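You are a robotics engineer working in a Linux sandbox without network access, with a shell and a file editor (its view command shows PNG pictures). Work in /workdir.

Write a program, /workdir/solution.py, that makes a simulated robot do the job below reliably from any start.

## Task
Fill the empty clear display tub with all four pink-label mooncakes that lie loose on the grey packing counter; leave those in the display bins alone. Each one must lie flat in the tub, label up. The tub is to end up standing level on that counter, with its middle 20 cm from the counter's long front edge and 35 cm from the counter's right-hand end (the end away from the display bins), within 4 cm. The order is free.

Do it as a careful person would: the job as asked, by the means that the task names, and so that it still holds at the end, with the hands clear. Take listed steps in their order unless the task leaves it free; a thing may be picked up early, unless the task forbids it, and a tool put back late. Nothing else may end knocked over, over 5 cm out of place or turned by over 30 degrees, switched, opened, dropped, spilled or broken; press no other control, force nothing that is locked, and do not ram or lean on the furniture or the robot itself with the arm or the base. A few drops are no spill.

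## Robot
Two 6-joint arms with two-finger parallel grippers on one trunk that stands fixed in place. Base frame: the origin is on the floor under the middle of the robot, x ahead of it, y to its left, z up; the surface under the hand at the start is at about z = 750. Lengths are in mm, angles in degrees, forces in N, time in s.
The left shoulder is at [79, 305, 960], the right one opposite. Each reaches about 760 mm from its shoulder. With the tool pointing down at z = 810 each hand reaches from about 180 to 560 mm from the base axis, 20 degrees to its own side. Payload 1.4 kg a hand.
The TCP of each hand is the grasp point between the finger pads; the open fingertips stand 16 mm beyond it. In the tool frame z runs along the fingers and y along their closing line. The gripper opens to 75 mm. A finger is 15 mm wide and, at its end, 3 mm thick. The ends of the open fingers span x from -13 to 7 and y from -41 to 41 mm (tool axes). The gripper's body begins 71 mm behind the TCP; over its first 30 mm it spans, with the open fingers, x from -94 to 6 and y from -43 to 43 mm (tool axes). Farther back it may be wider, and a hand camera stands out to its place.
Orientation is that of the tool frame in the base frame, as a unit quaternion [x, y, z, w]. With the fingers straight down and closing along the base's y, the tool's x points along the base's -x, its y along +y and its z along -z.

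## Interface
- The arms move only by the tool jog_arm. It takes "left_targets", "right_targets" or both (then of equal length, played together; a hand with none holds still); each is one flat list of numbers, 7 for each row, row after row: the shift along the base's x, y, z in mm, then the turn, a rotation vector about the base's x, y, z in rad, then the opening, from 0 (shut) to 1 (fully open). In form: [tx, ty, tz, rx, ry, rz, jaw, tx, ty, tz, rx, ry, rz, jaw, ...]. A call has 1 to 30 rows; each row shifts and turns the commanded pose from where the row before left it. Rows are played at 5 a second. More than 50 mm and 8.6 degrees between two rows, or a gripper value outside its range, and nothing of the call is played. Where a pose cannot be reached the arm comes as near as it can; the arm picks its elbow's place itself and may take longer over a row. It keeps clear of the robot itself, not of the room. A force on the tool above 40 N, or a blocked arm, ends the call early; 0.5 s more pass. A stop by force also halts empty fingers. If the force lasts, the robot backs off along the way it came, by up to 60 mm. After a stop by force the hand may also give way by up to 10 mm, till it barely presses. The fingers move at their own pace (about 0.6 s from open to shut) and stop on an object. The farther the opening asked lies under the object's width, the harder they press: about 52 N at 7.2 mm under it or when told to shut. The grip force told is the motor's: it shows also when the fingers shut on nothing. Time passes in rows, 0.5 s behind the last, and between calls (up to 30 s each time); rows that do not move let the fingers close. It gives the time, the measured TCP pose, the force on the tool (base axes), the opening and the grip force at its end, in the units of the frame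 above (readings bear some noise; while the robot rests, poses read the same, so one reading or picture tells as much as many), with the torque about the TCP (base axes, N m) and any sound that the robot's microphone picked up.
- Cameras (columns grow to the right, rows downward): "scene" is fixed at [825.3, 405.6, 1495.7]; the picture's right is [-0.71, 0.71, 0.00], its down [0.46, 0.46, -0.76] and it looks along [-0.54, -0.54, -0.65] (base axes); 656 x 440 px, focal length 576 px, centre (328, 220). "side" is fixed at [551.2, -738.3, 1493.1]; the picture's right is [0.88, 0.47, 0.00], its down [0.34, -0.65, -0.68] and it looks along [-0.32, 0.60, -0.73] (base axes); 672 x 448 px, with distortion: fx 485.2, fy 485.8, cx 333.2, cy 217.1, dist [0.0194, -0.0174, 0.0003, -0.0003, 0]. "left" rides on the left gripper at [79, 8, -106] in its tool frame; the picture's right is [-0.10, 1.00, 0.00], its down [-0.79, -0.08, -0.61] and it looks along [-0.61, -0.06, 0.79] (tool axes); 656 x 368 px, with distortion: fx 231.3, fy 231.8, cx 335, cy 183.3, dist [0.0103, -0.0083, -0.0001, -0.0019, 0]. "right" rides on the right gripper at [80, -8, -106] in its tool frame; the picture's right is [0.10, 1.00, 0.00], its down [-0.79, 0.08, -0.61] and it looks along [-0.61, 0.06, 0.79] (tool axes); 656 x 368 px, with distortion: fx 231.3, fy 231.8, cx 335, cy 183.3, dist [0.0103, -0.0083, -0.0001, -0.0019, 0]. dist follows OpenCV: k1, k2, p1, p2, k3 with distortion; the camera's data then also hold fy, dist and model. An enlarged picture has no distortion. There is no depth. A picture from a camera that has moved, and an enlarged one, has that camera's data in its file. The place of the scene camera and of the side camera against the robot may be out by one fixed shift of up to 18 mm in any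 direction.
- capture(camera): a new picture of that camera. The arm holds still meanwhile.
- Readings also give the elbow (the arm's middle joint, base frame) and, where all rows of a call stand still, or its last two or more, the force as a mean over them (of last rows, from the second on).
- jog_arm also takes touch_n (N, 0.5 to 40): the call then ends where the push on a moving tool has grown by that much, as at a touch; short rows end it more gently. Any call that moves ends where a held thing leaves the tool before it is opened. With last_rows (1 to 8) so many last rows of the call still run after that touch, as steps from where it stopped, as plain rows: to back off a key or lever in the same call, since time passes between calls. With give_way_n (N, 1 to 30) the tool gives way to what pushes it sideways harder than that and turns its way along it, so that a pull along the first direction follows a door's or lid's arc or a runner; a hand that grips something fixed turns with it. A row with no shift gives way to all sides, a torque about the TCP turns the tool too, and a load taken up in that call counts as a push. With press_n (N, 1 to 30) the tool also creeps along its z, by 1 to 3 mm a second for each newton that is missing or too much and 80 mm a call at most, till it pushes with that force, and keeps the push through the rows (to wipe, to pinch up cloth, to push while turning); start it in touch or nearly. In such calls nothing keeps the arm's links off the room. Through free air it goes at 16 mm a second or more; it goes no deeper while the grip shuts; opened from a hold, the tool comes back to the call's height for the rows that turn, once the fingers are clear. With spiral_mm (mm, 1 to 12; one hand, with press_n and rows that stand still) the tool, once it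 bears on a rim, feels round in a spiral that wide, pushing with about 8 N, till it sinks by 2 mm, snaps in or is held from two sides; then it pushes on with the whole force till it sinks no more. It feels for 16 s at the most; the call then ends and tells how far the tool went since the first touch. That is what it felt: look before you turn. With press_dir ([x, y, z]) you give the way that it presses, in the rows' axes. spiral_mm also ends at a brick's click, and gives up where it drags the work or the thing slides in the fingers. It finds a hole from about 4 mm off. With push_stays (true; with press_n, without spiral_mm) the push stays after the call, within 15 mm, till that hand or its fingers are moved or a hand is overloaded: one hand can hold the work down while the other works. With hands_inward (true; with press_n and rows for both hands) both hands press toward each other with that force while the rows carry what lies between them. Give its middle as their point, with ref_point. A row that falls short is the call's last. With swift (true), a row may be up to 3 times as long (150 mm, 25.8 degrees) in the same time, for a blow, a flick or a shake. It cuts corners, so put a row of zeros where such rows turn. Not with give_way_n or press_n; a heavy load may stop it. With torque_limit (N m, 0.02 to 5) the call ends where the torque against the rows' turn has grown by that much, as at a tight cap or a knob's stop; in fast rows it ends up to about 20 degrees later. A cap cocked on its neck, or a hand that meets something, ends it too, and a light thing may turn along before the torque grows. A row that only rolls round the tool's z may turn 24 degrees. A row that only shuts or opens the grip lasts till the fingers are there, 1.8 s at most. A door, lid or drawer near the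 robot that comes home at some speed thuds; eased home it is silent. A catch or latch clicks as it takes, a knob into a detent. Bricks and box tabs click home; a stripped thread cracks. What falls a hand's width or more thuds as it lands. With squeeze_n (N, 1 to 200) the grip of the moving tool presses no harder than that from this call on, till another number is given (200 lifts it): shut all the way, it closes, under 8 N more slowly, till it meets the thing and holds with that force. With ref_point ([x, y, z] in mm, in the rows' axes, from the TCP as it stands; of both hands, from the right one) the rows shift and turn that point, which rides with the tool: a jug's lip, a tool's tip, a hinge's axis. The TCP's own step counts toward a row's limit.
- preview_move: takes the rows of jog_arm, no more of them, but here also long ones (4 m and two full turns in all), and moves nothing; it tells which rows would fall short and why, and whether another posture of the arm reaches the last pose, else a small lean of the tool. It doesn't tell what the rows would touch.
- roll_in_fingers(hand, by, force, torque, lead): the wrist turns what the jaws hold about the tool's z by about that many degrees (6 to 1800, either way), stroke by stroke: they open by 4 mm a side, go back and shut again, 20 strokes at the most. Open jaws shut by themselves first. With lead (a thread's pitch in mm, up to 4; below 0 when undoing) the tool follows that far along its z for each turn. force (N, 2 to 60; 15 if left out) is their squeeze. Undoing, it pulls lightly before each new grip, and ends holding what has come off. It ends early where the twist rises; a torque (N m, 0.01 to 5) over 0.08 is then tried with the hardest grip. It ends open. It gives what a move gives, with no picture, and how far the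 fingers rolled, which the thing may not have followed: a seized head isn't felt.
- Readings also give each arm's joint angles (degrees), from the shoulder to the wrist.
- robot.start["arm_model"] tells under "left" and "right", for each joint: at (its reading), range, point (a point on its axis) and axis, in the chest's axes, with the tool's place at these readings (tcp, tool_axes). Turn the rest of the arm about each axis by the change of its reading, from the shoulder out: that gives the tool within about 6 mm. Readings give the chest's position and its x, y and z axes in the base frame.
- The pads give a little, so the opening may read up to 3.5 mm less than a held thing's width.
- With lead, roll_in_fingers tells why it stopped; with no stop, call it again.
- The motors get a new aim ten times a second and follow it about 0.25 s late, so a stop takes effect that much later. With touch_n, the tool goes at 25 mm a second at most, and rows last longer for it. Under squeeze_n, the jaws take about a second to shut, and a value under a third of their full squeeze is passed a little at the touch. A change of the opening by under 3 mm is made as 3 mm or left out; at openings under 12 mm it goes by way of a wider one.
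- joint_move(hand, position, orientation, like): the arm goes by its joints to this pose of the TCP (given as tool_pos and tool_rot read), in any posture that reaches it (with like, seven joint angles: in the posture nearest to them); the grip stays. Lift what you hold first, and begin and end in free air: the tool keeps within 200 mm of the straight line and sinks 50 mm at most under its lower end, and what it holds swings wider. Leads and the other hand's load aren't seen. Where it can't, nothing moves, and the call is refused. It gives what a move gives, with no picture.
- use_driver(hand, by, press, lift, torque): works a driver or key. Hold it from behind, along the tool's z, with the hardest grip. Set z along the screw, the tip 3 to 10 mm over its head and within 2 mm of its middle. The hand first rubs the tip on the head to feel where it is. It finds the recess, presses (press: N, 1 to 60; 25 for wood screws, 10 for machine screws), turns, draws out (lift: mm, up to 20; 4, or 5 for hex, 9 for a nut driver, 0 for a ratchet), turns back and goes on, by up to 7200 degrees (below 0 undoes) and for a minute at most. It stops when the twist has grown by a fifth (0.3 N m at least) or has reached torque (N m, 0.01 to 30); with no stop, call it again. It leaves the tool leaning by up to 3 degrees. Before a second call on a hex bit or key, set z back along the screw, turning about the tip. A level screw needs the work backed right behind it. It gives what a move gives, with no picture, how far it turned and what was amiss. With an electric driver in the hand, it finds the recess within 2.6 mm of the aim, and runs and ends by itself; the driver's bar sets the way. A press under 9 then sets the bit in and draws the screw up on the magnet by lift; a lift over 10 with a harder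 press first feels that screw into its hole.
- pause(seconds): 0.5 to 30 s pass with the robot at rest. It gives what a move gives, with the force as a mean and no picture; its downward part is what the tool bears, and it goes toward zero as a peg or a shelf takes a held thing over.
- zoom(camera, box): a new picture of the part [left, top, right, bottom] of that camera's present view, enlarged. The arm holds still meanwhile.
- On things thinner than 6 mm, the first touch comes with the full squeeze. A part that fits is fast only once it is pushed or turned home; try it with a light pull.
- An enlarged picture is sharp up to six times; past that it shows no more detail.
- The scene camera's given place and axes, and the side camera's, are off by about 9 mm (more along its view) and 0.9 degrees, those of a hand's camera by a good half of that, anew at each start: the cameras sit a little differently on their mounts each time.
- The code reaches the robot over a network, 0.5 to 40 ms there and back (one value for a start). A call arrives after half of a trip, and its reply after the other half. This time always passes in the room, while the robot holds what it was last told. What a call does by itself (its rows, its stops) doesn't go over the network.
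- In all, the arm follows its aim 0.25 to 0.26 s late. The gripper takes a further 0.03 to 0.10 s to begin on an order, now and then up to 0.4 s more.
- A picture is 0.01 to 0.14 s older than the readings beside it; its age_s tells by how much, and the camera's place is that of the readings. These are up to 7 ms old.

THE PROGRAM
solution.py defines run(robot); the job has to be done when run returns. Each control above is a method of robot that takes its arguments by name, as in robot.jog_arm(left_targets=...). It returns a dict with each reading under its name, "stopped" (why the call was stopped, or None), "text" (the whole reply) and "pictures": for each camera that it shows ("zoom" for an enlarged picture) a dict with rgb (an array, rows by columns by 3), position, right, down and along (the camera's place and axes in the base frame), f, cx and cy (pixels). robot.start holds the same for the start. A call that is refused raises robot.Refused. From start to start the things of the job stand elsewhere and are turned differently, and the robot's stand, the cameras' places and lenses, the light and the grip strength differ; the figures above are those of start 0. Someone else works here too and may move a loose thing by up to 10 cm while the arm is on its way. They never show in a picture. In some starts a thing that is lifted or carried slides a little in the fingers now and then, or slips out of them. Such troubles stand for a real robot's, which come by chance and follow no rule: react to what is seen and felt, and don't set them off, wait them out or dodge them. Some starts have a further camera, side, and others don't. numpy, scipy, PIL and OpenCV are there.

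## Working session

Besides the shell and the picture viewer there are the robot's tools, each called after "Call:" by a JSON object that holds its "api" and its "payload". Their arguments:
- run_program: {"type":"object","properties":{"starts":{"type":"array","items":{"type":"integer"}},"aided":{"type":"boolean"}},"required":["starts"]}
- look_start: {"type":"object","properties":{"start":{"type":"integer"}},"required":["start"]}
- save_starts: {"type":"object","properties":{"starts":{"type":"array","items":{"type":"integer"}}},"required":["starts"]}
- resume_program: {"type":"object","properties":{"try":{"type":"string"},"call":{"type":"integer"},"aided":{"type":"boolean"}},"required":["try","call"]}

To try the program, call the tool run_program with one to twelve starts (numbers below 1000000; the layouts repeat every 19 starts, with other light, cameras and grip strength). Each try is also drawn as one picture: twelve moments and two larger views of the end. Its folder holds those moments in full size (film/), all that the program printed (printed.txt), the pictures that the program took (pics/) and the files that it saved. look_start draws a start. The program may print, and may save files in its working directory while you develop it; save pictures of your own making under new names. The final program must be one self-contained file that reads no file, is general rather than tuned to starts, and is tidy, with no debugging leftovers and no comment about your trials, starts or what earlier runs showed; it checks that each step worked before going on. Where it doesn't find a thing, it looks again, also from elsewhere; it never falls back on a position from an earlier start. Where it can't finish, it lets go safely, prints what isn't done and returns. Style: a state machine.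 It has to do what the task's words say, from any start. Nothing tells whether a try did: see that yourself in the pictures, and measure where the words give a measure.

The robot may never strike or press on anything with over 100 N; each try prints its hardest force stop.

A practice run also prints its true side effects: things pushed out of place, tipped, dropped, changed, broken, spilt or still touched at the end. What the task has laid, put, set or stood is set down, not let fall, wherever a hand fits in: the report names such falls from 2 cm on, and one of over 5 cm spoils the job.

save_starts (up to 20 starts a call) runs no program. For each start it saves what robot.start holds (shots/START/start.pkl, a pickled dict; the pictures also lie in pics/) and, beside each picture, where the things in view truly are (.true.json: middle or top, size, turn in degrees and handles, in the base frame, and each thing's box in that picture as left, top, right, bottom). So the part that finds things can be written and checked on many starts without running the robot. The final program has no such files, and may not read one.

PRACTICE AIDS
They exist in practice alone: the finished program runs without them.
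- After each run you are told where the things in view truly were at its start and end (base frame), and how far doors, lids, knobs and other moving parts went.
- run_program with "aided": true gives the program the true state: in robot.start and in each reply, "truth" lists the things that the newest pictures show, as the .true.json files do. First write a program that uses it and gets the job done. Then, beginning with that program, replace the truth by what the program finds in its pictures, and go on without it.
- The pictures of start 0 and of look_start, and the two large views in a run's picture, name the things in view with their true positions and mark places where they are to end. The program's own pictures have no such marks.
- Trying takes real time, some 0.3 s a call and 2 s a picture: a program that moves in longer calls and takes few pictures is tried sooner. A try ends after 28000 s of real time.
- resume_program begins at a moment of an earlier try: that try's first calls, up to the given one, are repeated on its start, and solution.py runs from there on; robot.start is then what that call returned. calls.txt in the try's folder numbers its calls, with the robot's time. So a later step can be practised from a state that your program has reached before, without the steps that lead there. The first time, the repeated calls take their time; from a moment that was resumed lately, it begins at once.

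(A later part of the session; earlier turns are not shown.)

```bash
cd /workdir && cat dev/p2_arm.py dev/p3_plan.py
```

```text
# ---------------------------------------------------------------- the arms

BASES = {"left": np.array([60.0, 300.0]), "right": np.array([60.0, -300.0])}
SHOULDER_Z, SHOULDER_OUT = 960.0, 20.0
UPPER_ARM, FOREARM, FOREARM_KINK, WRIST = 264.0, 252.2, 13.76, 74.0
TCP_FROM_WRIST = np.array([44.0, 0.0, 166.3])
JOINT_LIMITS = np.array([100.0, 118.0, 150.0, 88.0, 88.0, 118.0])
FULL_REACH = 512.0          # from shoulder to wrist; with a straighter elbow the arm moves erratically
BEAM, BEAM_HALF, BEAM_TOP = Frame(np.array([40.0, 0.0]), 0.0), np.array([122.0, 442.0]), 862.0
OPENING = 75.0


def orientation(yaw, tilt):
    """Tool axes: the jaws close level, the fingers lean from straight down toward yaw."""
    angles = np.stack(np.broadcast_arrays(yaw, 180.0 - np.asarray(tilt)), -1)
    return Rotation.from_euler("ZY", angles, degrees=True).as_matrix()


def joint_angles(hand, positions, rotations):
    """Swing, shoulder, elbow bend, wrist nod, wrist sideways and roll for poses of the tool.

    Also gives how much reach is left; where none is, the angles are those of the nearest pose.
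    """
    wrist = positions - rotations @ TCP_FROM_WRIST - at_height(BASES[hand], SHOULDER_Z)
    swing = np.arctan2(wrist[:, 1], wrist[:, 0])
    in_plane = Rotation.from_rotvec(-swing[:, None] * UP).as_matrix() @ rotations
    pitch = np.arctan2(in_plane[:, 0, 2], in_plane[:, 2, 2]) % (2 * np.pi)
    out = np.hypot(wrist[:, 0], wrist[:, 1]) - SHOULDER_OUT - WRIST * np.sin(pitch)
    up = wrist[:, 2] - WRIST * np.cos(pitch)
    reach = np.hypot(out, up)
    bend = np.arccos((np.clip(reach, 20, FULL_REACH) ** 2 - UPPER_ARM ** 2 - FOREARM ** 2) / (2 * UPPER_ARM * FOREARM))
    shoulder = np.arctan2(out, up) - np.arctan2(FOREARM * np.sin(bend), UPPER_ARM + FOREARM * np.cos(bend))
    angles = [swing, shoulder, bend, pitch - shoulder - bend - np.radians(FOREARM_KINK),
              np.arcsin(np.clip(in_plane[:, 1, 2], -1, 1)), np.arctan2(in_plane[:, 1, 0], in_plane[:, 1, 1])]
    return np.degrees(np.stack(angles, -1)), FULL_REACH - reach


def joint_slack(hand, positions, rotations):
    """Degrees left to the nearest joint limit, or mm of reach if these are fewer."""
    angles, reach_left = joint_angles(hand, positions, rotations)
    return np.minimum(np.min(JOINT_LIMITS - np.abs(angles), axis=1), reach_left)


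def tool_poses(angles):
    """Positions (from the shoulder) and rotations of the tool for rows of joint angles."""
    axes = [UP, (0, 1, 0), (0, 1, 0), (0, 1, 0), (-1, 0, 0), UP]
    links = [(SHOULDER_OUT, 0, 0), UPPER_ARM * UP, FOREARM * UP, WRIST * UP, (0, 0, 0), TCP_FROM_WRIST]
    positions, rotations = 0.0, np.eye(3)
    for angle, axis, link in zip((angles + [0, 0, 0, FOREARM_KINK, 0, 0]).T, axes, links):
        rotations = rotations @ turn3(np.outer(angle, axis))
        positions = positions + rotations @ link
    return positions, rotations


def joint_lag(reach):
    """How far friction holds each joint behind its aim, with the tool that far out."""
    return np.array([0.2, 0.05 + reach / 660, 0.35, 0.25, 0.3, 0.25])


@dataclass
class Pose:
    xyz: np.ndarray
    yaw: float
    tilt: float

    def moved(self, shift):
        return Pose(self.xyz + shift, self.yaw, self.tilt)


class Setback(Exception):
    """A step has not worked out."""


class Arm:
    """One arm with its gripper and camera.  Every move starts from where the tool reads."""

    def __init__(self, robot, hand):
        self.robot, self.hand = robot, hand
        self.base = BASES[hand]
        self.jaw = 1.0
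        self.lead = np.zeros(6)
        self.camera_shift = np.zeros(3)
        self.read(robot.start)

    def read(self, reply):
        self.position = np.array(reply[f"{self.hand}_tool_pos"])
        self.rotation = Rotation.from_quat(reply[f"{self.hand}_tool_rot"]).as_matrix()
        self.width = reply[f"{self.hand}_width"]
        self.pressing = reply[f"{self.hand}_contact_force"][2] > 7.5

    @property
    def pose(self):
        yaw = wrap(heading(self.rotation[:, 1]) - 90)
        fingers = self.rotation[:, 2]
        return Pose(self.position, yaw, heading([-fingers[2], fingers[:2] @ turn2(yaw)[:, 0]]))

    def play(self, rows, **options):
        """Play rows of shift and turn."""
        for first in range(0, len(rows), 30):
            targets = [float(v) for row in rows[first:first + 30] for v in (*row, self.jaw)]
            reply = self.robot.jog_arm(**{f"{self.hand}_targets": targets}, **options)
            self.read(reply)
            if reply["stopped"]:
                raise Setback(reply["stopped"])

    def glide(self, goal, step=42.0):
        """Ease along a straight line to a pose, leading each joint by its lag."""
        start = self.pose
        way, turn = goal.xyz - start.xyz, np.array([goal.yaw - start.yaw, goal.tilt - start.tilt])
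        count = int(np.pi / 2 * max(np.linalg.norm(way) / step, np.linalg.norm(turn) / 5.5)) + 1
        shares = (1 - np.cos(np.linspace(0, np.pi, count + 1))) / 2
        positions = start.xyz + shares[:, None] * way
        rotations = orientation(start.yaw + shares * turn[0], start.tilt + shares * turn[1])
        rotations[0] = self.rotation
        angles, _ = joint_angles(self.hand, positions, rotations)
        leads = [self.lead]
        for position, change in zip(positions[1:], np.diff(angles, axis=0)):
            lag = joint_lag(distance(position, self.base))
            leads.append(np.clip(leads[-1] + 4 * change, -lag, lag))
        self.lead = leads[-1]
        positions, rotations = tool_poses(angles + leads)
        turns = Rotation.from_matrix(rotations[1:] @ rotations[:-1].transpose(0, 2, 1))
        self.play(np.c_[np.diff(positions, axis=0), turns.as_rotvec()])

    def move(self, goal, within=20.0, step=42.0):
        """Go to a pose, and make up for the joints' give until the tool reads near enough."""
        for _ in range(3):
            self.glide(goal, step)
            if np.linalg.norm(goal.xyz - self.position) < within:
                return
        if np.linalg.norm(goal.xyz - self.position) > within + 12:
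            raise Setback(f"the {self.hand} arm does not get to {goal.xyz.round()}")

    def ease_off(self):
        self.play([(0, 0, 5.0, 0, 0, 0)])

    def descend(self, goal, stage=14.0):
        """Go down to a pose in stages, each making up for the drift of the last.

        Ends where the tool is held up; gives the height still missing.
        """
        slope = (self.position - goal.xyz) / max(self.position[2] - goal.xyz[2], 12.0)
        behind = 0.0
        for _ in range(9):
            missing = self.position[2] - goal.xyz[2]
            if missing < 2:
                break
            before, down = self.position[2], min(missing, stage)
            self.glide(goal.moved((missing - down) * slope), 14.0)
            short = down - (before - self.position[2])
            behind = max(behind + short, -8.0)
            if behind > 14 or self.pressing and short > 2:
                self.ease_off()
                break
        return self.position[2] - goal.xyz[2]

    def touch_down(self, lowest):
        """Creep down to that height; where the tool no longer follows, ease off and stop."""
        heights = [self.position[2]]
        while heights[-1] > lowest:
            self.play([(0, 0, -1.6, 0, 0, 0)] * 2)
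            heights.append(self.position[2])
            if len(heights) > 2 and (self.pressing or heights[-3] - heights[-1] < 2.2):
                self.ease_off()
                return

    def grip(self, opening, force):
        """Move the fingers toward an opening, pressing no harder than the force."""
        self.jaw = opening / OPENING
        self.play(np.zeros((7, 6)), squeeze_n=force)

    def look(self):
        view = View(self.robot.capture(camera=self.hand)["pictures"][self.hand], self.position)
        view.place += self.rotation @ self.camera_shift
        return view


# ---------------------------------------------------------------- choosing poses

TRAVEL_Z = TOP + 155.0          # the hands and their loads pass over all that stands near
CLUTTER_HEIGHT = 120.0          # assumed for things that are neither cake nor tub
GRIP_HEIGHT = 19.0              # of the TCP above a cake's underside
MOST_ASKEW = 15.0               # a cake is longer than the fingers open, so they take its long sides
TILTS = np.arange(0.0, 56.0, 5.0)
SWING_STEP = 6.0
SWINGS = np.arange(-96.0, 97.0, SWING_STEP)
SLOTS = np.array([(x, y) for x in (50, 62, 74, 88) for y in (42, 49, 56, 66)], float)     # in a quarter of the tub
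OVERTURN_FROM, OVERTURN_TO = 50.0, -55.0       # tipped from the one tilt to the other, a cake falls onto its other face
OVERTURN_HEIGHT = 66.0          # of the TCP at that last tilt, so that the fingers' racks clear the counter
TURN_COST, RELAY_COST, BARRED = 7.0, 30.0, 1000.0


def hand_outline(opening):
    """Points on the fingers, their racks and the camera, in the tool's axes."""
    points = []
    for z, front, thickness in [(16, -6, 3), (4, -17, 4.5), (-10, -31, 7.5), (-22, -43, 13.5),
                                (-33, -55, 20.5), (-50, -100, 29.5), (-68, -100, 29.5)]:
        side = opening / 2 + thickness
        if z <= -50:
            side = max(side, 50.0)
            points += [(x, y, z) for x in (front, 7) for y in np.linspace(15 - side, side - 15, 8)]
        points += [(x, y, z) for x in np.linspace(front, 7, 2 + (7 - front) // 15) for y in (-side, side)]
    points += [(86 + x, y, z - 128) for x, z in 15 * COMPASS[::4] for y in np.linspace(-28, 28, 5)]
    return np.array(points + [(x, 0, -120) for x in (10, 25, 40, 55)], float)


OPEN_HAND, SHUT_HAND = hand_outline(OPENING), hand_outline(0.0)
CAMERA_PLACE = np.array([80.0, 0.0, -106.0])


def forward(yaw):
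    return np.stack([np.cos(np.radians(yaw)), np.sin(np.radians(yaw))], -1)


def wrapper_reach(angle):
    """How far a wrapper reaches from its middle, at that angle to its length."""
    return np.abs(forward(angle)) @ WRAP_HALF


def wrapper_gap(a, b):
    """The room between two cakes' wrappers, negative where they overlap."""
    return np.max([np.abs(forward(axis) @ (a.xy - b.xy)) - wrapper_reach(a.yaw - axis) - wrapper_reach(b.yaw - axis)
                   for axis in np.broadcast_arrays(a.yaw, a.yaw + 90, b.yaw, b.yaw + 90)], axis=0)


@dataclass
class Surroundings:
    """What a hand has to keep clear of."""
    tub: Frame
    cakes: list
    failed: list        # poses at which a grip or a release has failed
    clutter: np.ndarray = field(default_factory=lambda: np.zeros((0, 2)))

    def without(self, *cakes):
        return replace(self, cakes=[c for c in self.cakes if all(c is not cake for cake in cakes)])

    def in_tub(self, xy):
        return box_distance(self.tub, RIM_HALF, xy) < 0

    def gaps(self, points):
        """How far points are from the tub's walls, from each cake and from the clutter."""
        plan, z = points[..., :2], points[..., 2]
        columns = [(np.abs(box_distance(self.tub, RIM_HALF - 2, plan)) - 2, RIM_Z + 2)]
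        columns += [(box_distance(c, WRAP_HALF - 6, plan), c.base + CAKE_HEIGHT) for c in self.cakes]
        if len(self.clutter):
            columns.append((cKDTree(self.clutter).query(plan)[0], TOP + CLUTTER_HEIGHT))
        return [np.hypot(np.maximum(gap, 0), np.maximum(z - top, 0)) for gap, top in columns]

    def room_in_quarter(self, cake):
        """How far a cake in the tub stays from its two middle lines and from its two nearer walls."""
        place = np.abs(self.tub.local(cake.xy))
        reach = np.stack([wrapper_reach(cake.yaw - self.tub.yaw + turn) for turn in (0, 90)], -1)
        return place - reach, RIM_HALF - 5 - place - reach


def robot_gaps(points):
    """How far points are from the beam that bears the arms, and from the arms' feet on it."""
    beam = np.hypot(np.maximum(box_distance(BEAM, BEAM_HALF, points), 0), np.maximum(points[..., 2] - BEAM_TOP, 0))
    return [beam - 8] + [np.linalg.norm(points[..., :2] - base, axis=-1) - 65 for base in BASES.values()]


def entry_way(around, xy, yaw, tilt):
    """From a pose at a place back to where the hand comes in: along the fingers, but upright in the tub."""
    if around.in_tub(xy):
        return 85.0 * UP
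    return 36.0 * at_height(-np.tan(np.radians(np.clip(tilt, -35.0, 35.0)))[..., None] * forward(yaw), 1.0)


def grip_position(xy, base, yaw, tilt):
    """Where the TCP is when the pads are beside the middle of a cake."""
    short = 3.0 + 6.0 * np.sin(np.radians(tilt))
    lift = np.maximum(tilt - 40.0, 0.0) / 5
    return at_height(xy - short[..., None] * forward(yaw), base + GRIP_HEIGHT) + lift[..., None] * UP


def grip_pose(hand, cake, yaw, tilt):
    """The pose for a grip, leaning farther than asked if the cake is not to be reached otherwise."""
    tilts = np.arange(tilt, max(tilt, TILTS[-1]) + 0.5)
    positions = grip_position(cake.xy, cake.base, yaw, tilts)
    _, reach_left = joint_angles(hand, positions, orientation(yaw, tilts))
    least = int(np.argmax(np.minimum(reach_left, 0.0)))
    return Pose(positions[least], yaw, tilts[least])


def over(hand, pose):
    """The pose at travel height from which a hand comes down to the given one."""
    outward = pose.xyz[:2] - BASES[hand]
    reach = np.linalg.norm(outward)
    back = np.clip(reach - 400, 0, 45) * outward / reach
    return Pose(at_height(pose.xyz[:2] - back, TRAVEL_Z), pose.yaw, pose.tilt)


def slack_cost(slack):
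    return BARRED * (slack < -12) + 4 * np.clip(3 - slack, 0, None) + 8 * np.clip(1 - slack / 35, 0, 1) ** 2


def gap_cost(gap):
    return 12 * np.clip(1 - gap / 28, 0, 1) ** 2 + 10 * np.clip(9 - gap, 0, None)


def room_cost(positions, rotations, outline, around):
    """Rate poses by the room that is left round the hand."""
    points = positions[:, None] + outline @ rotations.transpose(0, 2, 1)
    floor = points[:, outline[:, 2] < -40, 2] - TOP + 4
    return sum(gap_cost(gap.min(1)) for gap in around.gaps(points) + robot_gaps(points) + [floor])


@dataclass
class Options:
    """The ways in which a hand can be at a cake's place: a cost for each tilt and yaw."""
    xy: np.ndarray
    base: float
    yaws: np.ndarray
    costs: np.ndarray

    def best(self, tilt_costs=0.0):
        """The least cost, with these further costs for the tilts, and its pose."""
        costs = self.costs + np.reshape(tilt_costs, (-1, 1))
        row, column = np.unravel_index(costs.argmin(), costs.shape)
        yaw, tilt = self.yaws[column], TILTS[row]
        return costs[row, column], Pose(grip_position(self.xy, self.base, yaw, tilt), yaw, tilt)


def pose_grid(hand, xy, favoured_yaw=0.0):
    """The yaws to be tried at a place; then the yaw, tilt and awkwardness of each pose of the grid."""
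    yaws = heading(xy - BASES[hand]) + SWINGS
    yaws += wrap(favoured_yaw - yaws[0], SWING_STEP)
    swing, tilt = (grid.ravel() for grid in np.meshgrid(SWINGS, TILTS))
    awkward = (swing / 90) ** 2 + (tilt / 40) ** 2 + (np.clip(tilt - 35, 0, None) / 10) ** 2
    return yaws, np.tile(yaws, len(TILTS)), tilt, awkward


def hand_options(hand, xy, base, around, favoured_yaw=0.0):
    """Rate the poses at a cake's place by the room left to the joints and round the hand."""
    yaws, yaw, tilt, costs = pose_grid(hand, xy, favoured_yaw)
    positions, rotations = grip_position(xy, base, yaw, tilt), orientation(yaw, tilt)
    costs += slack_cost(np.minimum(joint_slack(hand, positions, rotations),
                                   joint_slack(hand, positions + entry_way(around, xy, yaw, tilt), rotations)))
    costs += room_cost(positions, rotations, OPEN_HAND, around)
    for pose in around.failed:
        if distance(pose.xyz, xy) < 35:
            costs += 6 * (np.abs(wrap(yaw - pose.yaw)) < 25)
    return Options(xy, base, yaws, costs.reshape(len(TILTS), -1))


def pick_options(hand, cake, around):
    """As hand_options, with the cost of a grip askew or else of turning the cake first."""
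    options = hand_options(hand, cake.xy, cake.base, around.without(cake), cake.yaw)
    askew = np.abs(wrap(options.yaws - cake.yaw, 180))
    options.costs += np.where(askew < MOST_ASKEW, (askew / 12) ** 2 * (1.6 + TILTS[:, None] / 20),
                              TURN_COST + askew / 30)
    return options


def place_options(hand, xy, around):
    """As hand_options; in the tub a cake is to keep to its quarter, and clear of the others."""
    if not around.in_tub(xy):
        return hand_options(hand, xy, TOP, around)
    options = hand_options(hand, xy, TUB_FLOOR, around)
    laid = Frame(xy, options.yaws)
    to_middle, to_wall = around.room_in_quarter(laid)
    options.costs += np.sum((np.clip(13 - to_middle, 0, None) / 4) ** 2 + (np.clip(14 - to_wall, 0, None) / 3) ** 2, 1)
    for cake in around.cakes:
        if around.in_tub(cake.xy):
            gap = wrapper_gap(laid, cake)
            options.costs += (np.clip(26 - gap, 0, None) / 5) ** 2 + BARRED * (gap < 4)
    return options


def tub_options(hand, around):
    """For each quarter of the tub, the options at the places in it."""
    quarters = [around.tub.world(SLOTS * signs) for signs in SQUARE]
    return [[place_options(hand, xy, around) for xy in spots if all(distance(xy, c.xy) > 64 for c in around.cakes)]
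            for spots in quarters]


def tipping_cost(change):
    """A held cake tips by as much as the hand's tilt changes."""
    return (change / 9) ** 2 + BARRED * (np.abs(change) > 26)


def transfer(pick, place):
    """The cost of the best way from a pick to a place, and the pose for the pick."""
    return pick.best(np.min(place.costs.min(1) + tipping_cost(TILTS[:, None] - TILTS), axis=1))


def stroke_way(angle, end):
    """The way of a fingertip that pushes one end of a cake round by that angle, in the cake's frame."""
    pivot, lever, side = np.array([-11.0, 0.0]), 37.0, -np.sign(angle)
    arc = [turn2(a) @ (lever, 36 * side) for a in np.linspace(0, angle, 2 + int(abs(angle) / 22))]
    return end * (pivot + [(lever, 60 * side), *arc, turn2(angle) @ (lever, 48 * side)])


def stroke_positions(cake, way, yaw, tilt):
    return [grip_position(xy, cake.base + 3, yaw, tilt) for xy in cake.world(way)]


def plan_stroke(hand, cake, turn, around):
    """How the shut fingers best turn a cake by that much, or by half of it: cost, way and pose over the cake."""
    yaws, yaw, tilt, awkward = pose_grid(hand, cake.xy)
    rotations, around = orientation(yaw, tilt), around.without(cake)
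    hover = grip_position(cake.xy, cake.base, yaw, tilt) + entry_way(around, cake.xy, yaw, tilt)
    awkward += room_cost(hover, rotations, OPEN_HAND, around) + slack_cost(joint_slack(hand, hover, rotations))
    strokes = []
    for angle in (turn, turn / 2, turn - np.sign(turn) * 180):
        for way in (stroke_way(angle, 1), stroke_way(angle, -1)):
            costs = [room_cost(positions, rotations, SHUT_HAND, around) + slack_cost(joint_slack(hand, positions, rotations))
                     for positions in stroke_positions(cake, way, yaw, tilt)]
            costs = awkward + np.max(costs, axis=0) + (angle / 60) ** 2 + abs(wrap(turn - angle, 180)) / 3
            cost, pose = Options(cake.xy, cake.base, yaws, costs.reshape(len(TILTS), -1)).best()
            strokes.append((cost, way, pose))
    return min(strokes, key=lambda stroke: stroke[0])


def plan_overturn(hand, pick, spots, around):
    """Where a held cake is best set down to be turned over: the cost, the pose and the spot."""
    places = np.repeat(spots, len(SWINGS), axis=0)
    yaws = np.array([heading(xy - BASES[hand]) + swing for xy in spots for swing in SWINGS])
    costs = np.linalg.norm(places - pick.xyz[:2], axis=1) / 60
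    for tilt, height in ((pick.tilt, GRIP_HEIGHT), (OVERTURN_FROM, GRIP_HEIGHT), (OVERTURN_TO, OVERTURN_HEIGHT)):
        positions, rotations = at_height(places, TOP + height), orientation(yaws, tilt)
        costs += slack_cost(joint_slack(hand, positions, rotations)) + room_cost(positions, rotations, OPEN_HAND, around)
    xy, yaw = places[costs.argmin()], yaws[costs.argmin()]
    return costs.min(), Pose(grip_position(xy, TOP, yaw, pick.tilt), yaw, pick.tilt), xy


def relay_spots(around, counter):
    """Free places on the counter, those that both hands reach best first."""
    spots = counter.world(np.dstack(np.meshgrid(np.arange(120, 301, 30), np.arange(120, 1200, 30))).reshape(-1, 2))
    spots = spots[(np.min(around.gaps(at_height(spots, TOP)), axis=0) > 90) & ~around.in_tub(spots)]
    return spots[np.argsort(np.max([np.linalg.norm(spots - base, axis=1) for base in BASES.values()], axis=0))]


def choose_move(loose, around):
    """Share the tub's quarters out among the loose cakes.

    Gives the cake to take first, the hand, and its place in the tub; or None for the place
    if it has to be fetched nearer or turned over first.  Gives None if no cake is within reach.
    """
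    quarters = {hand: tub_options(hand, around.without(*loose)) for hand in HANDS}
    table, efforts = [], []
    for cake in loose:
        picks = {hand: pick_options(hand, cake, around) for hand in HANDS}
        nearer = min(HANDS, key=lambda hand: picks[hand].costs.min())
        efforts.append(picks[nearer].costs.min())
        table.append([min([(transfer(picks[hand], place)[0], hand, place.xy)
                           for hand in HANDS for place in quarters[hand][quarter] if cake.label_up]
                          + [(efforts[-1] + RELAY_COST, nearer, None)], key=lambda way: way[0])
                      for quarter in range(4)])
    rows, columns = linear_sum_assignment([[way[0] for way in row] for row in table])
    moves = [(efforts[row] - RELAY_COST * around.in_tub(loose[row].xy), loose[row], *table[row][quarter][1:])
             for row, quarter in zip(rows, columns) if table[row][quarter][0] < BARRED]
    return min(moves, key=lambda move: move[0])[1:] if moves else None


def look_pose(hand, xy, span=330.0):
    """A pose from which the hand's camera sees a place from about that far, clear of the fingers."""
    yaw = np.clip(heading(xy - BASES[hand]), -75, 75)
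    poses = []
    for tilt in np.arange(0.0, 51.0, 5.0):
        camera = at_height(xy, TOP) - span * orientation(yaw, tilt + 24)[:, 2]
        xyz = camera - orientation(yaw, tilt) @ CAMERA_PLACE
        poses.append(Pose(at_height(xyz, max(xyz[2], TRAVEL_Z)), yaw, tilt))
    slack = joint_slack(hand, np.array([p.xyz for p in poses]), orientation(yaw, [p.tilt for p in poses]))
    return poses[int(np.argmax(np.minimum(slack, 12)))]
```

```bash
cd /workdir && cat dev/p4_job.py; cat dev/x_flip.py dev/x_slip.py dev/p9_debug.py
```

```text
# ---------------------------------------------------------------- the job

PARKED = {"left": Pose(np.array([215.0, 480.0, 1000.0]), 0.0, 0.0),
          "right": Pose(np.array([200.0, -480.0, 1005.0]), 0.0, 0.0)}
CAKE_SQUEEZE, TUB_SQUEEZE = 4.0, 18.0
TUB_TOLERANCE = 10.0    # widened a little with each slide
MOST_TRIES = 7          # at one cake's place
MOST_SEARCHES = 3
MOST_SETBACKS, MOST_STEPS = 24, 400


def carried_over(thing, old, new):
    """A thing that lies to the new frame as the given one lies to the old."""
    return replace(thing, xy=new.world(old.local(thing.xy)), yaw=thing.yaw + new.yaw - old.yaw)


def facing_like(tub, other):
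    """The same tub, described with the one of its two yaws that is nearer to the other's."""
    return Frame(tub.xy, other.yaw + wrap(tub.yaw - other.yaw, 180))


def distinct(cakes):
    """The surest sighting of each cake."""
    kept = []
    for cake in sorted(cakes, key=lambda cake: cake.doubt):
        if all(distance(cake.xy, other.xy) > 40 for other in kept):
            kept.append(cake)
    return kept


class Job:
    """The state machine.  Each state does one step, checks it and gives the next state.

    For each cake:  survey -> choose -> inspect -> reach -> grip -> carry -> aim -> set_down.
    One that lies crosswise to every good grip first gets:  ... -> reach -> turn.
    One that has fallen and lies label down first gets:     ... -> carry -> set_down -> overturn.
    Then the tub:   survey -> choose -> measure -> take_tub -> slide_tub, until measure leads to finish.
    A step that fails leads through recover to a new survey.
    """

    def __init__(self, robot):
        self.robot = robot
        self.arms = {hand: Arm(robot, hand) for hand in HANDS}
        self.fixed_cameras = [name for name in robot.start["pictures"] if name not in HANDS]
        self.arm = self.arms["right"]       # the one at work
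        self.map = None                     # Surroundings: the tub and all cakes not in a hand
        self.counter = None                 # Frame at the counter's front right corner
        self.watch = None                   # a fixed camera, and the tub as it last showed there
        self.cake = None                    # the cake being fetched
        self.slot = None                    # its place in the tub; None to fetch it nearer first
        self.nearby = None                  # Surroundings of that cake
        self.pick = self.place = None       # the hand's poses for it
        self.stroke = None                  # the way of the fingertips, if it has to be turned first
        self.holding = False
        self.tub_shift = None               # what remains of the tub's way
        self.tub_placed = False
        self.laid = []                      # where cakes have been set down, in the tub's frame
        self.tried, self.failed = [], []    # places of cakes gone for; poses that have not worked
        self.searches = self.slides = self.setbacks = 0

    def run(self):
        state = self.prepare
        for _ in range(MOST_STEPS):
            try:
                state = state()
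            except (Setback, self.robot.Refused) as trouble:
                print(f"{state.__name__}: {trouble}")
                self.setbacks += 1
                if self.setbacks > MOST_SETBACKS:
                    break
                state = self.recover
            if state is None:
                return
        self.give_up()

    # ------------------------------------------------------------ helpers

    def park(self, arm):
        if np.linalg.norm(arm.position - PARKED[arm.hand].xyz) > 30:
            self.rise(arm)
            arm.move(PARKED[arm.hand])

    def entry(self, pose):
        return entry_way(self.map, pose.xyz[:2], pose.yaw, pose.tilt)

    def rise(self, arm):
        """Up out of whatever the hand is in, then to the travel height."""
        pose = arm.pose
        if self.map is not None and pose.xyz[2] < TRAVEL_Z - 25:
            way = self.entry(pose)
            share = (TOP + GRIP_HEIGHT + way[2] + 4 - pose.xyz[2]) / way[2]
            if share > 0.2:
                arm.move(pose.moved(share * way), step=20.0)
            arm.move(over(arm.hand, arm.pose), step=30.0)

    def work_with(self, hand):
        self.arm = self.arms[hand]
        for arm in self.arms.values():
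            if arm is not self.arm:
                self.park(arm)

    def on_counter(self, xy, margin=0.0):
        local = self.counter.local(xy)
        return np.all((local > margin) & (local < COUNTER_SIZE - margin), axis=-1)

    def lies_well(self, cake):
        """In the tub, label up, and clear of the others' wrappers, so flat on its floor."""
        return (self.map.in_tub(cake.xy) and cake.label_up
                and all(wrapper_gap(cake, other) > 2 for other in self.map.without(cake).cakes))

    def may_stay(self, cake):
        """It lies well, was set down and has not fallen there, and leaves room for those yet to come."""
        return (self.lies_well(cake)
                and any(distance(self.map.tub.local(cake.xy), place) < 35 for place in self.laid)
                and (self.map.room_in_quarter(cake)[0].min() > -12
                     or all(self.map.in_tub(other.xy) for other in self.map.cakes)))

    def tries_at(self, cake):
        return sum(distance(cake.xy, xy) < 35 for xy in self.tried)

    def fixed_view(self, name):
        return View(self.robot.capture(camera=name)["pictures"][name])

    def move_tub_in_map(self, tub):
        cakes = [carried_over(c, self.map.tub, tub) if self.map.in_tub(c.xy) else c for c in self.map.cakes]
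        self.map = replace(self.map, tub=tub, cakes=cakes)

    def tub_stays(self):
        """Whether the tub stands where a fixed camera last saw it; None if that camera cannot tell.

        If it has been moved, the map follows it.
        """
        if self.watch is None:
            return None
        name, before = self.watch
        sight = find_tub(self.fixed_view(name), before)
        if sight is None or np.sum(sight.sides > 60) < 3:
            return None
        if distance(sight.tub.xy, before.xy) < 15:
            return True
        self.watch = name, sight.tub
        self.move_tub_in_map(carried_over(self.map.tub, before, sight.tub))
        return False

    def see_tub(self, needed=True):
        """Bring the map's tub to where the hand's camera shows it, a little way off at most."""
        sight = find_tub(self.arm.look(), self.map.tub, 30.0)
        if sight is not None:
            self.move_tub_in_map(sight.tub)
        elif needed:
            raise Setback("the tub does not show where it was")
        return sight

    def see_cake(self, view, within, leeway):
        """The cake that shows nearest to the one being fetched, and all that show."""
        seen = find_cakes(view, TUB_FLOOR if self.map.in_tub(self.cake.xy) else TOP, leeway)
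        cake = min(seen, key=lambda c: distance(c.xy, self.cake.xy), default=None)
        if cake is None or distance(cake.xy, self.cake.xy) > within:
            raise Setback("the cake does not show where it was")
        return cake, seen

    def check_hold(self):
        if self.arm.width < 30:
            raise Setback("the cake is not in the fingers")

    def put_down(self, pose):
        """Lower the held cake until it rests there, and open the fingers."""
        arm = self.arm
        arm.move(pose.moved(self.entry(pose)), within=4, step=25.0)
        self.check_hold()
        if arm.descend(pose.moved(14 * UP), 25.0) > 10:
            raise Setback("the hand is held up on its way down")
        arm.touch_down(pose.xyz[2] - 16)
        arm.grip(OPENING, CAKE_SQUEEZE)
        self.holding = False

    # ------------------------------------------------------------ getting to know the counter

    def prepare(self):
        """Move the hands aside, and find where their cameras sit by the fingertips in view."""
        for hand, arm in self.arms.items():
            views = [View(self.robot.start["pictures"][hand], arm.position)]
            arm.move(PARKED[hand])
            shift = camera_shift(views + [arm.look()], arm.position, arm.rotation, arm.width)
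            if shift is not None:
                arm.camera_shift = shift
        return self.survey

    def survey(self):
        """Map the tub, the counter and the cakes, each as it lies to the tub."""
        for arm in self.arms.values():
            self.park(arm)
        fixed = {name: sight for name in self.fixed_cameras if (sight := find_tub(self.fixed_view(name)))}
        best = max(fixed, key=lambda name: fixed[name].score, default=None)
        self.watch = (best, fixed[best].tub) if fixed else None
        rough = fixed[best].tub if fixed else self.search_tub()
        if self.map is not None:
            rough = facing_like(rough, self.map.tub)
        self.work_with(min(HANDS, key=lambda hand: distance(BASES[hand], rough.xy)))
        self.arm.move(look_pose(self.arm.hand, rough.xy, 390.0))
        close = find_tub(self.arm.look(), rough, 70.0)
        if close is None:
            raise Setback("the tub does not show in the hand's camera")
        pivot = self.arm.position[:2]
        tub = Frame(pivot + turn2(rough.yaw - close.tub.yaw) @ (close.tub.xy - pivot), rough.yaw)
        sights = [s for s in (*fixed.values(), close) if distance(s.tub.xy, tub.xy) < 80]
        self.map = Surroundings(tub, [], self.failed)
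        if self.counter is None:
            self.counter = self.search_counter(sights)
        self.add_cakes([carried_over(cake, facing_like(sight.tub, tub), tub)
                        for sight in sights for cake in find_cakes(sight.view, TOP + 1, 3.0)])
        return self.choose if self.all_found() or self.searches >= MOST_SEARCHES else self.search_cakes

    def all_found(self):
        return len(self.map.cakes) == CAKE_COUNT

    def add_cakes(self, sightings):
        sightings = [cake for cake in sightings if self.on_counter(cake.xy, -20)]
        self.map.cakes = distinct(self.map.cakes + sightings)[:CAKE_COUNT]

    def sweep(self):
        """Views of the counter from the hands, one place after the other."""
        for hand, places in (("right", [(420, -520), (420, -250), (560, -80)]),
                             ("left", [(400, 60), (620, 180), (420, 330), (380, 560)])):
            self.work_with(hand)
            for xy in places:
                self.arm.move(look_pose(hand, np.array(xy, float), 380.0))
                yield self.arm.look()

    def search_tub(self):
        for view in self.sweep():
            sight = find_tub(view)
            if sight is not None and np.sum(sight.sides > 80) >= 3:
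                return sight.tub
        raise Setback("the tub shows nowhere")

    def search_cakes(self):
        for view in self.sweep():
            self.add_cakes(find_cakes(view, TOP + 1))
            if self.all_found():
                return self.choose
        self.searches += 1
        return self.choose

    def search_counter(self, sights):
        """The corner from the right hand's camera, the run of the front edge from a fixed one."""
        self.work_with("right")
        for shift in ((0, 0, 0), (-20, -130, 0), (50, 100, 0), (0, -230, -20)):
            self.arm.move(PARKED["right"].moved(shift))
            found = find_counter(self.arm.look(), self.arm.position[:2] + (230, 100))
            if found is not None and found[1]:
                break
        else:
            raise Setback("the counter's corner does not show")
        corner = found[0]
        for sight in sights:
            found = None if sight.view.on_hand else find_counter(sight.view, sight.tub.xy)
            if found is not None:
                edge = carried_over(found[0], facing_like(sight.tub, self.map.tub), self.map.tub)
                across, along = edge.local(corner.xy)
                if abs(across) < 60:
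                    return Frame(edge.world([0.0, along]), edge.yaw)
        return corner

    # ------------------------------------------------------------ the cakes

    def choose(self):
        """The next cake, hand and slot; with none left that can be fetched, on to the tub."""
        loose = [c for c in self.map.cakes if not self.may_stay(c) and self.tries_at(c) < MOST_TRIES]
        move = choose_move(loose, self.map) if loose else None
        if move is None:
            return self.measure
        self.cake, hand, self.slot = move
        self.tried.append(self.cake.xy)
        self.work_with(hand)
        return self.inspect

    def plan_pick(self):
        """The grip that suits the cake's slot best, or the stroke that turns the cake for it."""
        hand = self.arm.hand
        options = pick_options(hand, self.cake, self.nearby)
        cost, self.pick = options.best()
        if cost >= BARRED:
            raise Setback("the cake lies out of this hand's reach")
        if self.slot is not None:
            direct, pick = transfer(options, place_options(hand, self.slot, self.map))
            if direct < cost + RELAY_COST:
                self.pick = pick
        turn, self.stroke = wrap(self.pick.yaw - self.cake.yaw, 180), None
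        if abs(turn) > MOST_ASKEW:
            cost, way, pose = plan_stroke(hand, self.cake, turn, self.nearby)
            if cost < BARRED:
                self.stroke, self.pick = way, pose

    def inspect(self):
        """Look at the cake and at what stands round it, and choose the grip."""
        self.arm.move(look_pose(self.arm.hand, self.cake.xy))
        view = self.arm.look()
        cake, seen = self.see_cake(view, 60, 2.0)
        self.map = self.map.without(self.cake)
        clutter = find_clutter(view, self.map.tub, seen + self.map.cakes)
        unseen = [c for c in self.map.cakes if all(distance(c.xy, s.xy) > 55 for s in seen)]
        self.cake = cake
        self.nearby = replace(self.map, cakes=seen + unseen, clutter=clutter[self.on_counter(clutter, 55)])
        self.plan_pick()
        return self.reach

    def reach(self):
        """Steer the open fingers to just short of the cake by the hand's camera."""
        arm = self.arm
        back = -4 * max(self.pick.tilt - 30, 0) * at_height(forward(self.pick.yaw), 0.0)
        arm.move(over(arm.hand, self.pick.moved(self.entry(self.pick) + back)), within=10)
        cake, _ = self.see_cake(arm.look(), 45, 4.0)
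        if not cake.whole:
            cake.yaw = self.cake.yaw
        drift = cake.xy - self.cake.xy
        others = [replace(c, xy=c.xy + drift) for c in self.nearby.without(self.cake).cakes]
        self.cake, self.nearby = cake, replace(self.nearby, cakes=others, clutter=self.nearby.clutter + drift)
        self.plan_pick()
        way = self.entry(self.pick)
        arm.move(over(arm.hand, self.pick.moved(way)), within=15)
        for _ in range(4):
            arm.move(self.pick.moved(way * (1 + 22 / way[2])), within=8, step=25.0)
            arm.descend(self.pick.moved(way), 22.0)
            ahead, aside, _ = self.follow(way)
< truncated lines 328-365 >
...      for _ in range(3):
            ahead, aside, up = self.follow(np.zeros(3))
            if abs(aside) > 9 or up < -14:
                raise Setback("the fingers have not passed beside the cake")
            if abs(ahead) < 5 and -2.5 < up < 4:
                break
            arm.glide(self.pick, 14.0)
            if arm.pressing:
                arm.ease_off()
                break
        self.holding = True
        arm.grip(0.0, CAKE_SQUEEZE)
        self.check_hold()
        self.failed.pop()
        return self.carry

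    def plan_place(self):
        """The best pose in the tub, by choice in the quarter that was meant; failing that, at a free place."""
        def best(places):
            ways = [(*options.best(tipping_cost(TILTS - self.pick.tilt) + extra), options.xy) for options, extra in places]
            return min(ways, key=lambda way: way[0], default=(BARRED,))

        hand, around = self.arm.hand, replace(self.map, clutter=self.nearby.clutter)
        spots = relay_spots(around, self.counter)
        if not self.cake.label_up:
            way = plan_overturn(hand, self.pick, spots, around) if len(spots) else (BARRED,)
        else:
            way = best((options, 10 * (self.slot is not None and distance(options.xy, self.slot) > 60))
                       for quarter in tub_options(hand, self.map) for options in quarter)
            if way[0] > 1.5 * RELAY_COST:
                relay = best((place_options(hand, xy, around), 1.5 * RELAY_COST + rank / 2)
                             for rank, xy in enumerate(spots[:25]))
                way = relay if relay[0] < way[0] else way
        if way[0] >= BARRED:
            raise Setback("there is no place for the cake")
        _, self.place, self.slot = way

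    def carry(self):
        self.rise(self.arm)
        self.check_hold()
        self.plan_place()
        self.arm.move(over(self.arm.hand, self.place), step=35.0)
        self.check_hold()
        return self.aim if self.map.in_tub(self.slot) else self.set_down

    def aim(self):
        """Bring the cake to just above its slot, as the hand's camera shows the tub."""
        stays = self.tub_stays()
        if stays is False:
            return self.carry
        old = self.map.tub
        self.see_tub(needed=not stays)
        slot = self.map.tub.world(old.local(self.slot))
        self.place, self.slot = self.place.moved(at_height(slot - self.slot, 0.0)), slot
        self.arm.move(self.place.moved(self.entry(self.place)), within=4, step=25.0)
        return self.carry if self.tub_stays() is False else self.set_down

    def set_down(self):
        self.failed.append(self.place)
        self.put_down(self.place)
        self.failed.pop()
        if self.map.in_tub(self.slot):
            self.laid.append(self.map.tub.local(self.slot))
        return self.survey if self.cake.label_up else self.overturn

    def overturn(self):
        """Take the cake anew with the hand leaning forward, lean back till it is past its end, and let it tip over.

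        The next survey shows how it lies then.
        """
        arm, yaw = self.arm, self.place.yaw
        base = TOP + arm.position[2] - self.place.xyz[2]
        self.pick = Pose(grip_position(self.slot, base, yaw, OVERTURN_FROM), yaw, OVERTURN_FROM)
        arm.move(arm.pose.moved(10 * UP), step=14.0)
        arm.move(self.pick.moved(10 * UP), within=4, step=14.0)
        arm.descend(self.pick, 12.0)
        self.holding = True
        arm.grip(0.0, CAKE_SQUEEZE)
        self.check_hold()
        release = Pose(at_height(self.slot, base + OVERTURN_HEIGHT), yaw, OVERTURN_TO)
        arm.move(self.pick.moved(75 * UP), step=20.0)
        arm.move(release.moved(30 * UP), within=8)
        self.check_hold()
        arm.descend(release, 16.0)
        arm.grip(OPENING, CAKE_SQUEEZE)
        self.holding = False
        arm.move(release.moved(50 * UP), step=25.0)
        arm.move(Pose(at_height(self.slot, TRAVEL_Z), yaw, 0.0))
        return self.survey

    # ------------------------------------------------------------ the tub

    def way_to_goal(self):
        return self.counter.world([GOAL_FROM_FRONT, GOAL_FROM_END]) - self.map.tub.xy

    def measure(self):
        """See how far the tub stands from its place, with it and the corner in one picture."""
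        self.tub_shift = self.way_to_goal()
        if np.linalg.norm(self.tub_shift) > 70:
            return self.take_tub
        self.work_with("right")
        for spot in ((15, 260), (0, 200), (35, 310)):
            self.arm.move(Pose(at_height(self.counter.world(spot), PARKED["right"].xyz[2]), self.counter.yaw, 0.0))
            sight = self.see_tub()
            found = find_counter(sight.view, sight.tub.xy)
            if found is not None and found[1] and distance(found[0].xy, self.counter.xy) < 80:
                self.counter = found[0]
                self.tub_shift = self.way_to_goal()
                self.tub_placed = np.linalg.norm(self.tub_shift) < TUB_TOLERANCE + min(3 * self.slides, 12)
                return self.finish if self.tub_placed else self.take_tub
        self.counter = None
        raise Setback("the counter's corner does not show where it was")

    def wall_pose(self):
        """The right hand astride the middle of the tub's right-hand wall."""
        tub = self.map.tub
        middles = tub.world(np.r_[np.diag(RIM_HALF - 1), -np.diag(RIM_HALF - 1)])
        xyz = at_height(middles[middles[:, 1].argmin()], RIM_Z - 19)
        yaw = wrap(tub.yaw, 90)
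        tilts = np.arange(10.0, 41.0, 5.0)
        slack = np.min([joint_slack("right", np.tile(xyz + shift, (len(tilts), 1)), orientation(yaw, tilts))
                        for shift in (60 * UP, at_height(self.tub_shift, 0.0))], axis=0)
        return Pose(xyz, yaw, tilts[np.argmax(np.minimum(slack, 20))])

    def take_tub(self):
        self.work_with("right")
        arm = self.arm
        arm.move(over("right", self.wall_pose()), within=10)
        self.see_tub()
        pose = self.wall_pose()
        arm.grip(55.0, TUB_SQUEEZE)
        arm.move(pose.moved(55 * UP), within=4, step=25.0)
        if self.tub_stays() is False:
            raise Setback("the tub has been moved")
        if arm.descend(pose, 20.0) > 10:
            raise Setback("the hand is held up on its way down")
        arm.grip(0.0, TUB_SQUEEZE)
        if arm.width > 15:
            raise Setback("the fingers have met something else than the wall")
        return self.slide_tub

    def slide_tub(self):
        """Pull the tub over the counter by its wall; the next survey shows where it has got to."""
        arm = self.arm
        self.slides += 1
        arm.move(arm.pose.moved(at_height(self.tub_shift, 0.0)), within=5, step=18.0)
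        arm.grip(55.0, TUB_SQUEEZE)
        arm.move(arm.pose.moved(55 * UP), step=20.0)
        arm.grip(OPENING, TUB_SQUEEZE)
        return self.survey

    # ------------------------------------------------------------ endings

    def report(self):
        left_out = CAKE_COUNT - (sum(map(self.lies_well, self.map.cakes)) if self.map else 0)
        if left_out:
            print(f"Not done: {left_out} of the {CAKE_COUNT} cakes not seen lying flat, label up, in the tub.")
        if not self.tub_placed:
            print("Not done: the tub has not been seen at its place.")
        if self.tub_placed and not left_out:
            print("Done: the four cakes lie in the tub, and it stands at its place.")

    def finish(self):
        for arm in self.arms.values():
            self.park(arm)
        self.report()

    def let_go(self):
        """Put a cake that is still held back where it was, open the fingers and lift the hand clear."""
        arm = self.arm
        if self.holding:
            arm.grip(0.0, CAKE_SQUEEZE)
            if arm.width > 30:
                if distance(arm.position, self.pick.xyz) > 30:
                    self.rise(arm)
                    arm.move(over(arm.hand, self.pick), step=30.0)
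                self.put_down(self.pick)
        self.holding = False
        arm.grip(OPENING, CAKE_SQUEEZE)
        self.rise(arm)

    def recover(self):
        self.let_go()
        return self.survey

    def give_up(self):
        try:
            self.let_go()
            for arm in self.arms.values():
                self.park(arm)
        except (Setback, self.robot.Refused) as trouble:
            print(f"give_up: {trouble}")
        self.report()


def run(robot):
    Job(robot).run()

import sys as _sys
_FL = dict(left=3)
Cake.label_up = property(lambda s: s.label > 0 and not (_FL['left'] > 0 and _sys._getframe(1).f_code.co_name in ('plan_place', 'set_down', 'choose_move')))
_ov0 = Job.overturn
def _ov1(self):
    dbg('   OVERTURN label', self.cake.label, 'at', self.slot, self.place.yaw, self.place.tilt); r = _ov0(self); _FL['left'] -= 1; return r
_ov1.__name__ = 'overturn'; Job.overturn = _ov1

_jog0 = _R.jog_arm
_SL = dict(left=5, rng=None)
def _jog1(s, **k):
    if _SL['rng'] is None: _SL['rng'] = np.random.default_rng(int(abs(s.start['left_tool_pos'][0] * 1000 + s.start['right_tool_pos'][1] * 10)))
    rng = _SL['rng']; h = 'left' if 'left_targets' in k else 'right'
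    rows = np.array(k[h + '_targets']).reshape(-1, 7)
    if s.state in ('carry', 'aim') and _J.holding and _SL['left'] > 0 and len(rows) >= 4 and rng.random() < (0.45 if len(rows) > 7 else 0.12):
        _SL['left'] -= 1
        i = int(rng.integers(len(rows) // 3, len(rows))); rows = rows[:i + 3].copy(); rows[i:, 6] = 1.0
        d = _jog0(s, **{h + '_targets': [float(v) for v in rows.ravel()]})
        d = _jog0(s, **{h + '_targets': [0, 0, 0, 0, 0, 0, 1.0] * 3 + [0.0] * 49})
        dbg('   SLIP', s.n, d[h + '_tool_pos'])
        d = dict(d); d['stopped'] = 'the held thing left the tool'
        return d
    return _jog0(s, **k)
_R.jog_arm = _jog1
_sv0 = Job.survey
def _sv1(self):
    r = _sv0(self)
    cs = [e for e in _LOG if e['kind'] == 'cap' and e['camera'] == 'side'][-1]['truth'] or []
    odd = [(t['centre'], t.get('tilt'), t.get('foot_top_z')) for t in cs if t['name'] == 'mooncake' and (t.get('tilt', 0) > 5 or t['centre'][2] not in (762, 766))]
    if odd: dbg('   ODD', odd)
    return r
_sv1.__name__ = 'survey'; Job.survey = _sv1


# ================= practice harness
import pickle as _pk
np.set_printoptions(precision=1, suppress=True, linewidth=220)
_LOG = []
_F = open('dbg.txt', 'w') if __name__ != 'solution' or __import__('os').getcwd() != '/workdir' else None
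_print = print
def dbg(*a): _print(*a, file=_F, flush=True)
def print(*a): _print(str(a[0])[:70]); dbg(*a)
class _R:
    def __init__(s, r):
        s.r = r; s.start = r.start; s.Refused = r.Refused; s.truth = {}; s.n = 0; s.last = r.start; s.state = ''
        s.note(r.start)
    def note(s, d):
        if d.get('truth'): s.truth = d['truth']
    def jog_arm(s, **k):
        d = s.r.jog_arm(**k); s.n += 1; s.last = d
        h = 'left' if 'left_targets' in k else 'right'
        if d['stopped']: dbg('   STOP', s.n, d['stopped'][:150], d[h + '_tool_pos'], d[h + '_contact_force'])
        _LOG.append(dict(kind='jog', n=s.n, state=s.state, hand=h, args={a: b for a, b in k.items()}, reply={a: b for a, b in d.items() if a != 'pictures'}))
        return d
    def capture(s, **k):
        d = s.r.capture(**k); s.n += 1; s.note(d)
        c = k['camera']; p = dict(d['pictures'][c]); p['rgb'] = cv2.imencode('.png', p['rgb'])[1]
        _LOG.append(dict(kind='cap', n=s.n, state=s.state, camera=c, picture=p, truth=d.get('truth'), last={a: b for a, b in s.last.items() if a not in ('pictures', 'arm_model')},
                         shift=_J.arms[c].camera_shift.copy() if c in HANDS else None, tub=_J.map.tub if _J.map else None))
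        _LOG[-1]['keys'] = list(d); _LOG[-1]['slot'] = _J.slot
        _LOG[-1]['tub'] = _LOG[-1]['tub'] and (_LOG[-1]['tub'].xy.copy(), _LOG[-1]['tub'].yaw)
        return d
    def __getattr__(s, a): return getattr(s.r, a)
def _true(name, xy):
    ts = [t for t in (_J.robot.truth or []) if t['name'] == name and 'centre' in t]
    return np.array(min(ts, key=lambda t: distance(t['centre'], xy))['centre']) if ts else None
def _fc(c):
    t = _true('mooncake', c.xy)
    return f"{c.xy} y{wrap(c.yaw):.0f} b{c.base:.1f} l{c.label:.2f} m{c.misfit:.1f}" + ('' if t is None else f" err{c.xy - t[:2]}")
def _wrap_state(name):
    f = getattr(Job, name)
    def g(self):
        self.robot.state = name
        nxt = f(self); a = self.arm; o = ''
        if name in ('survey', 'search_cakes'):
            t = _true('clear display tub', self.map.tub.xy)
            o = f"tub {self.map.tub.xy} {self.map.tub.yaw:.1f} true {t} counter {self.counter.xy} {self.counter.yaw:.1f}" + ''.join('\n      ' + _fc(c) + ('' if self.lies_well(c) or not self.map.in_tub(c.xy) else ' BAD') for c in self.map.cakes)
        if name == 'prepare': o = str([x.camera_shift for x in self.arms.values()])
        if name == 'choose' and nxt == self.inspect: o = f"{a.hand} {self.cake.xy} -> {self.slot}"
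        if name == 'inspect':
            d = np.linalg.norm(self.nearby.clutter - self.cake.xy, axis=1)
            o = f"{_fc(self.cake)} pick {self.pick.yaw:.0f}/{self.pick.tilt:.0f} clutter {np.sum(d < 150)} nearest {d.min() if len(d) else 0:.0f}"
        if name == 'reach': o = f"{_fc(self.cake)} pick {self.pick.yaw:.0f}/{self.pick.tilt:.0f}"
        if name in ('inspect', 'reach') and self.stroke is not None: o += f" STROKE {self.stroke[0]} {self.stroke[-1]}"
        if name == 'overturn': o = f"{a.pose}"
        if name == 'turn': o = f"{a.position}"
        if name == 'grip': o = f"off {a.position - self.pick.xyz} z {a.position[2]} w {a.width}"
        if name in ('carry', 'aim') and self.place: o = f"slot {self.slot} {self.place.yaw:.0f}/{self.place.tilt:.0f} w {a.width} tub {self.map.tub.xy} {self.map.tub.yaw:.1f}"
        if name == 'set_down': o = f"z {a.position[2]} off {a.position - self.place.xyz}"
        if name in ('measure', 'take_tub', 'slide_tub'): o = f"shift {self.tub_shift} tub {self.map.tub.xy} {self.map.tub.yaw:.1f} true {_true('clear display tub', self.map.tub.xy)} counter {self.counter.xy} {self.counter.yaw:.1f} w {a.width}"
        dbg(f"[{self.robot.n} {self.robot.last['clock']:.0f}s] {name} {o}")
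        return nxt
    g.__name__ = name
    setattr(Job, name, g)
for _n in 'prepare survey search_cakes choose inspect reach turn grip carry overturn aim set_down measure take_tub slide_tub finish recover'.split():
    _wrap_state(_n)
_follow = Job.follow
def _f2(self, way):
    r = _follow(self, way); dbg(f"      follow {r} {_fc(self.cake)} t{self.pick.tilt:.0f}"); return r
Job.follow = _f2
_twm = Job.tub_stays
def _t2(self):
    r = _twm(self)
    if not r: dbg(f"      TUB {r} {self.map.tub.xy} true {_true('clear display tub', self.map.tub.xy)}")
    return r
Job.tub_stays = _t2
def run(robot):
    global _J
    _J = Job(_R(robot))
    try: _J.run()
    finally: _pk.dump(_LOG, open('log.pkl', 'wb'))
```

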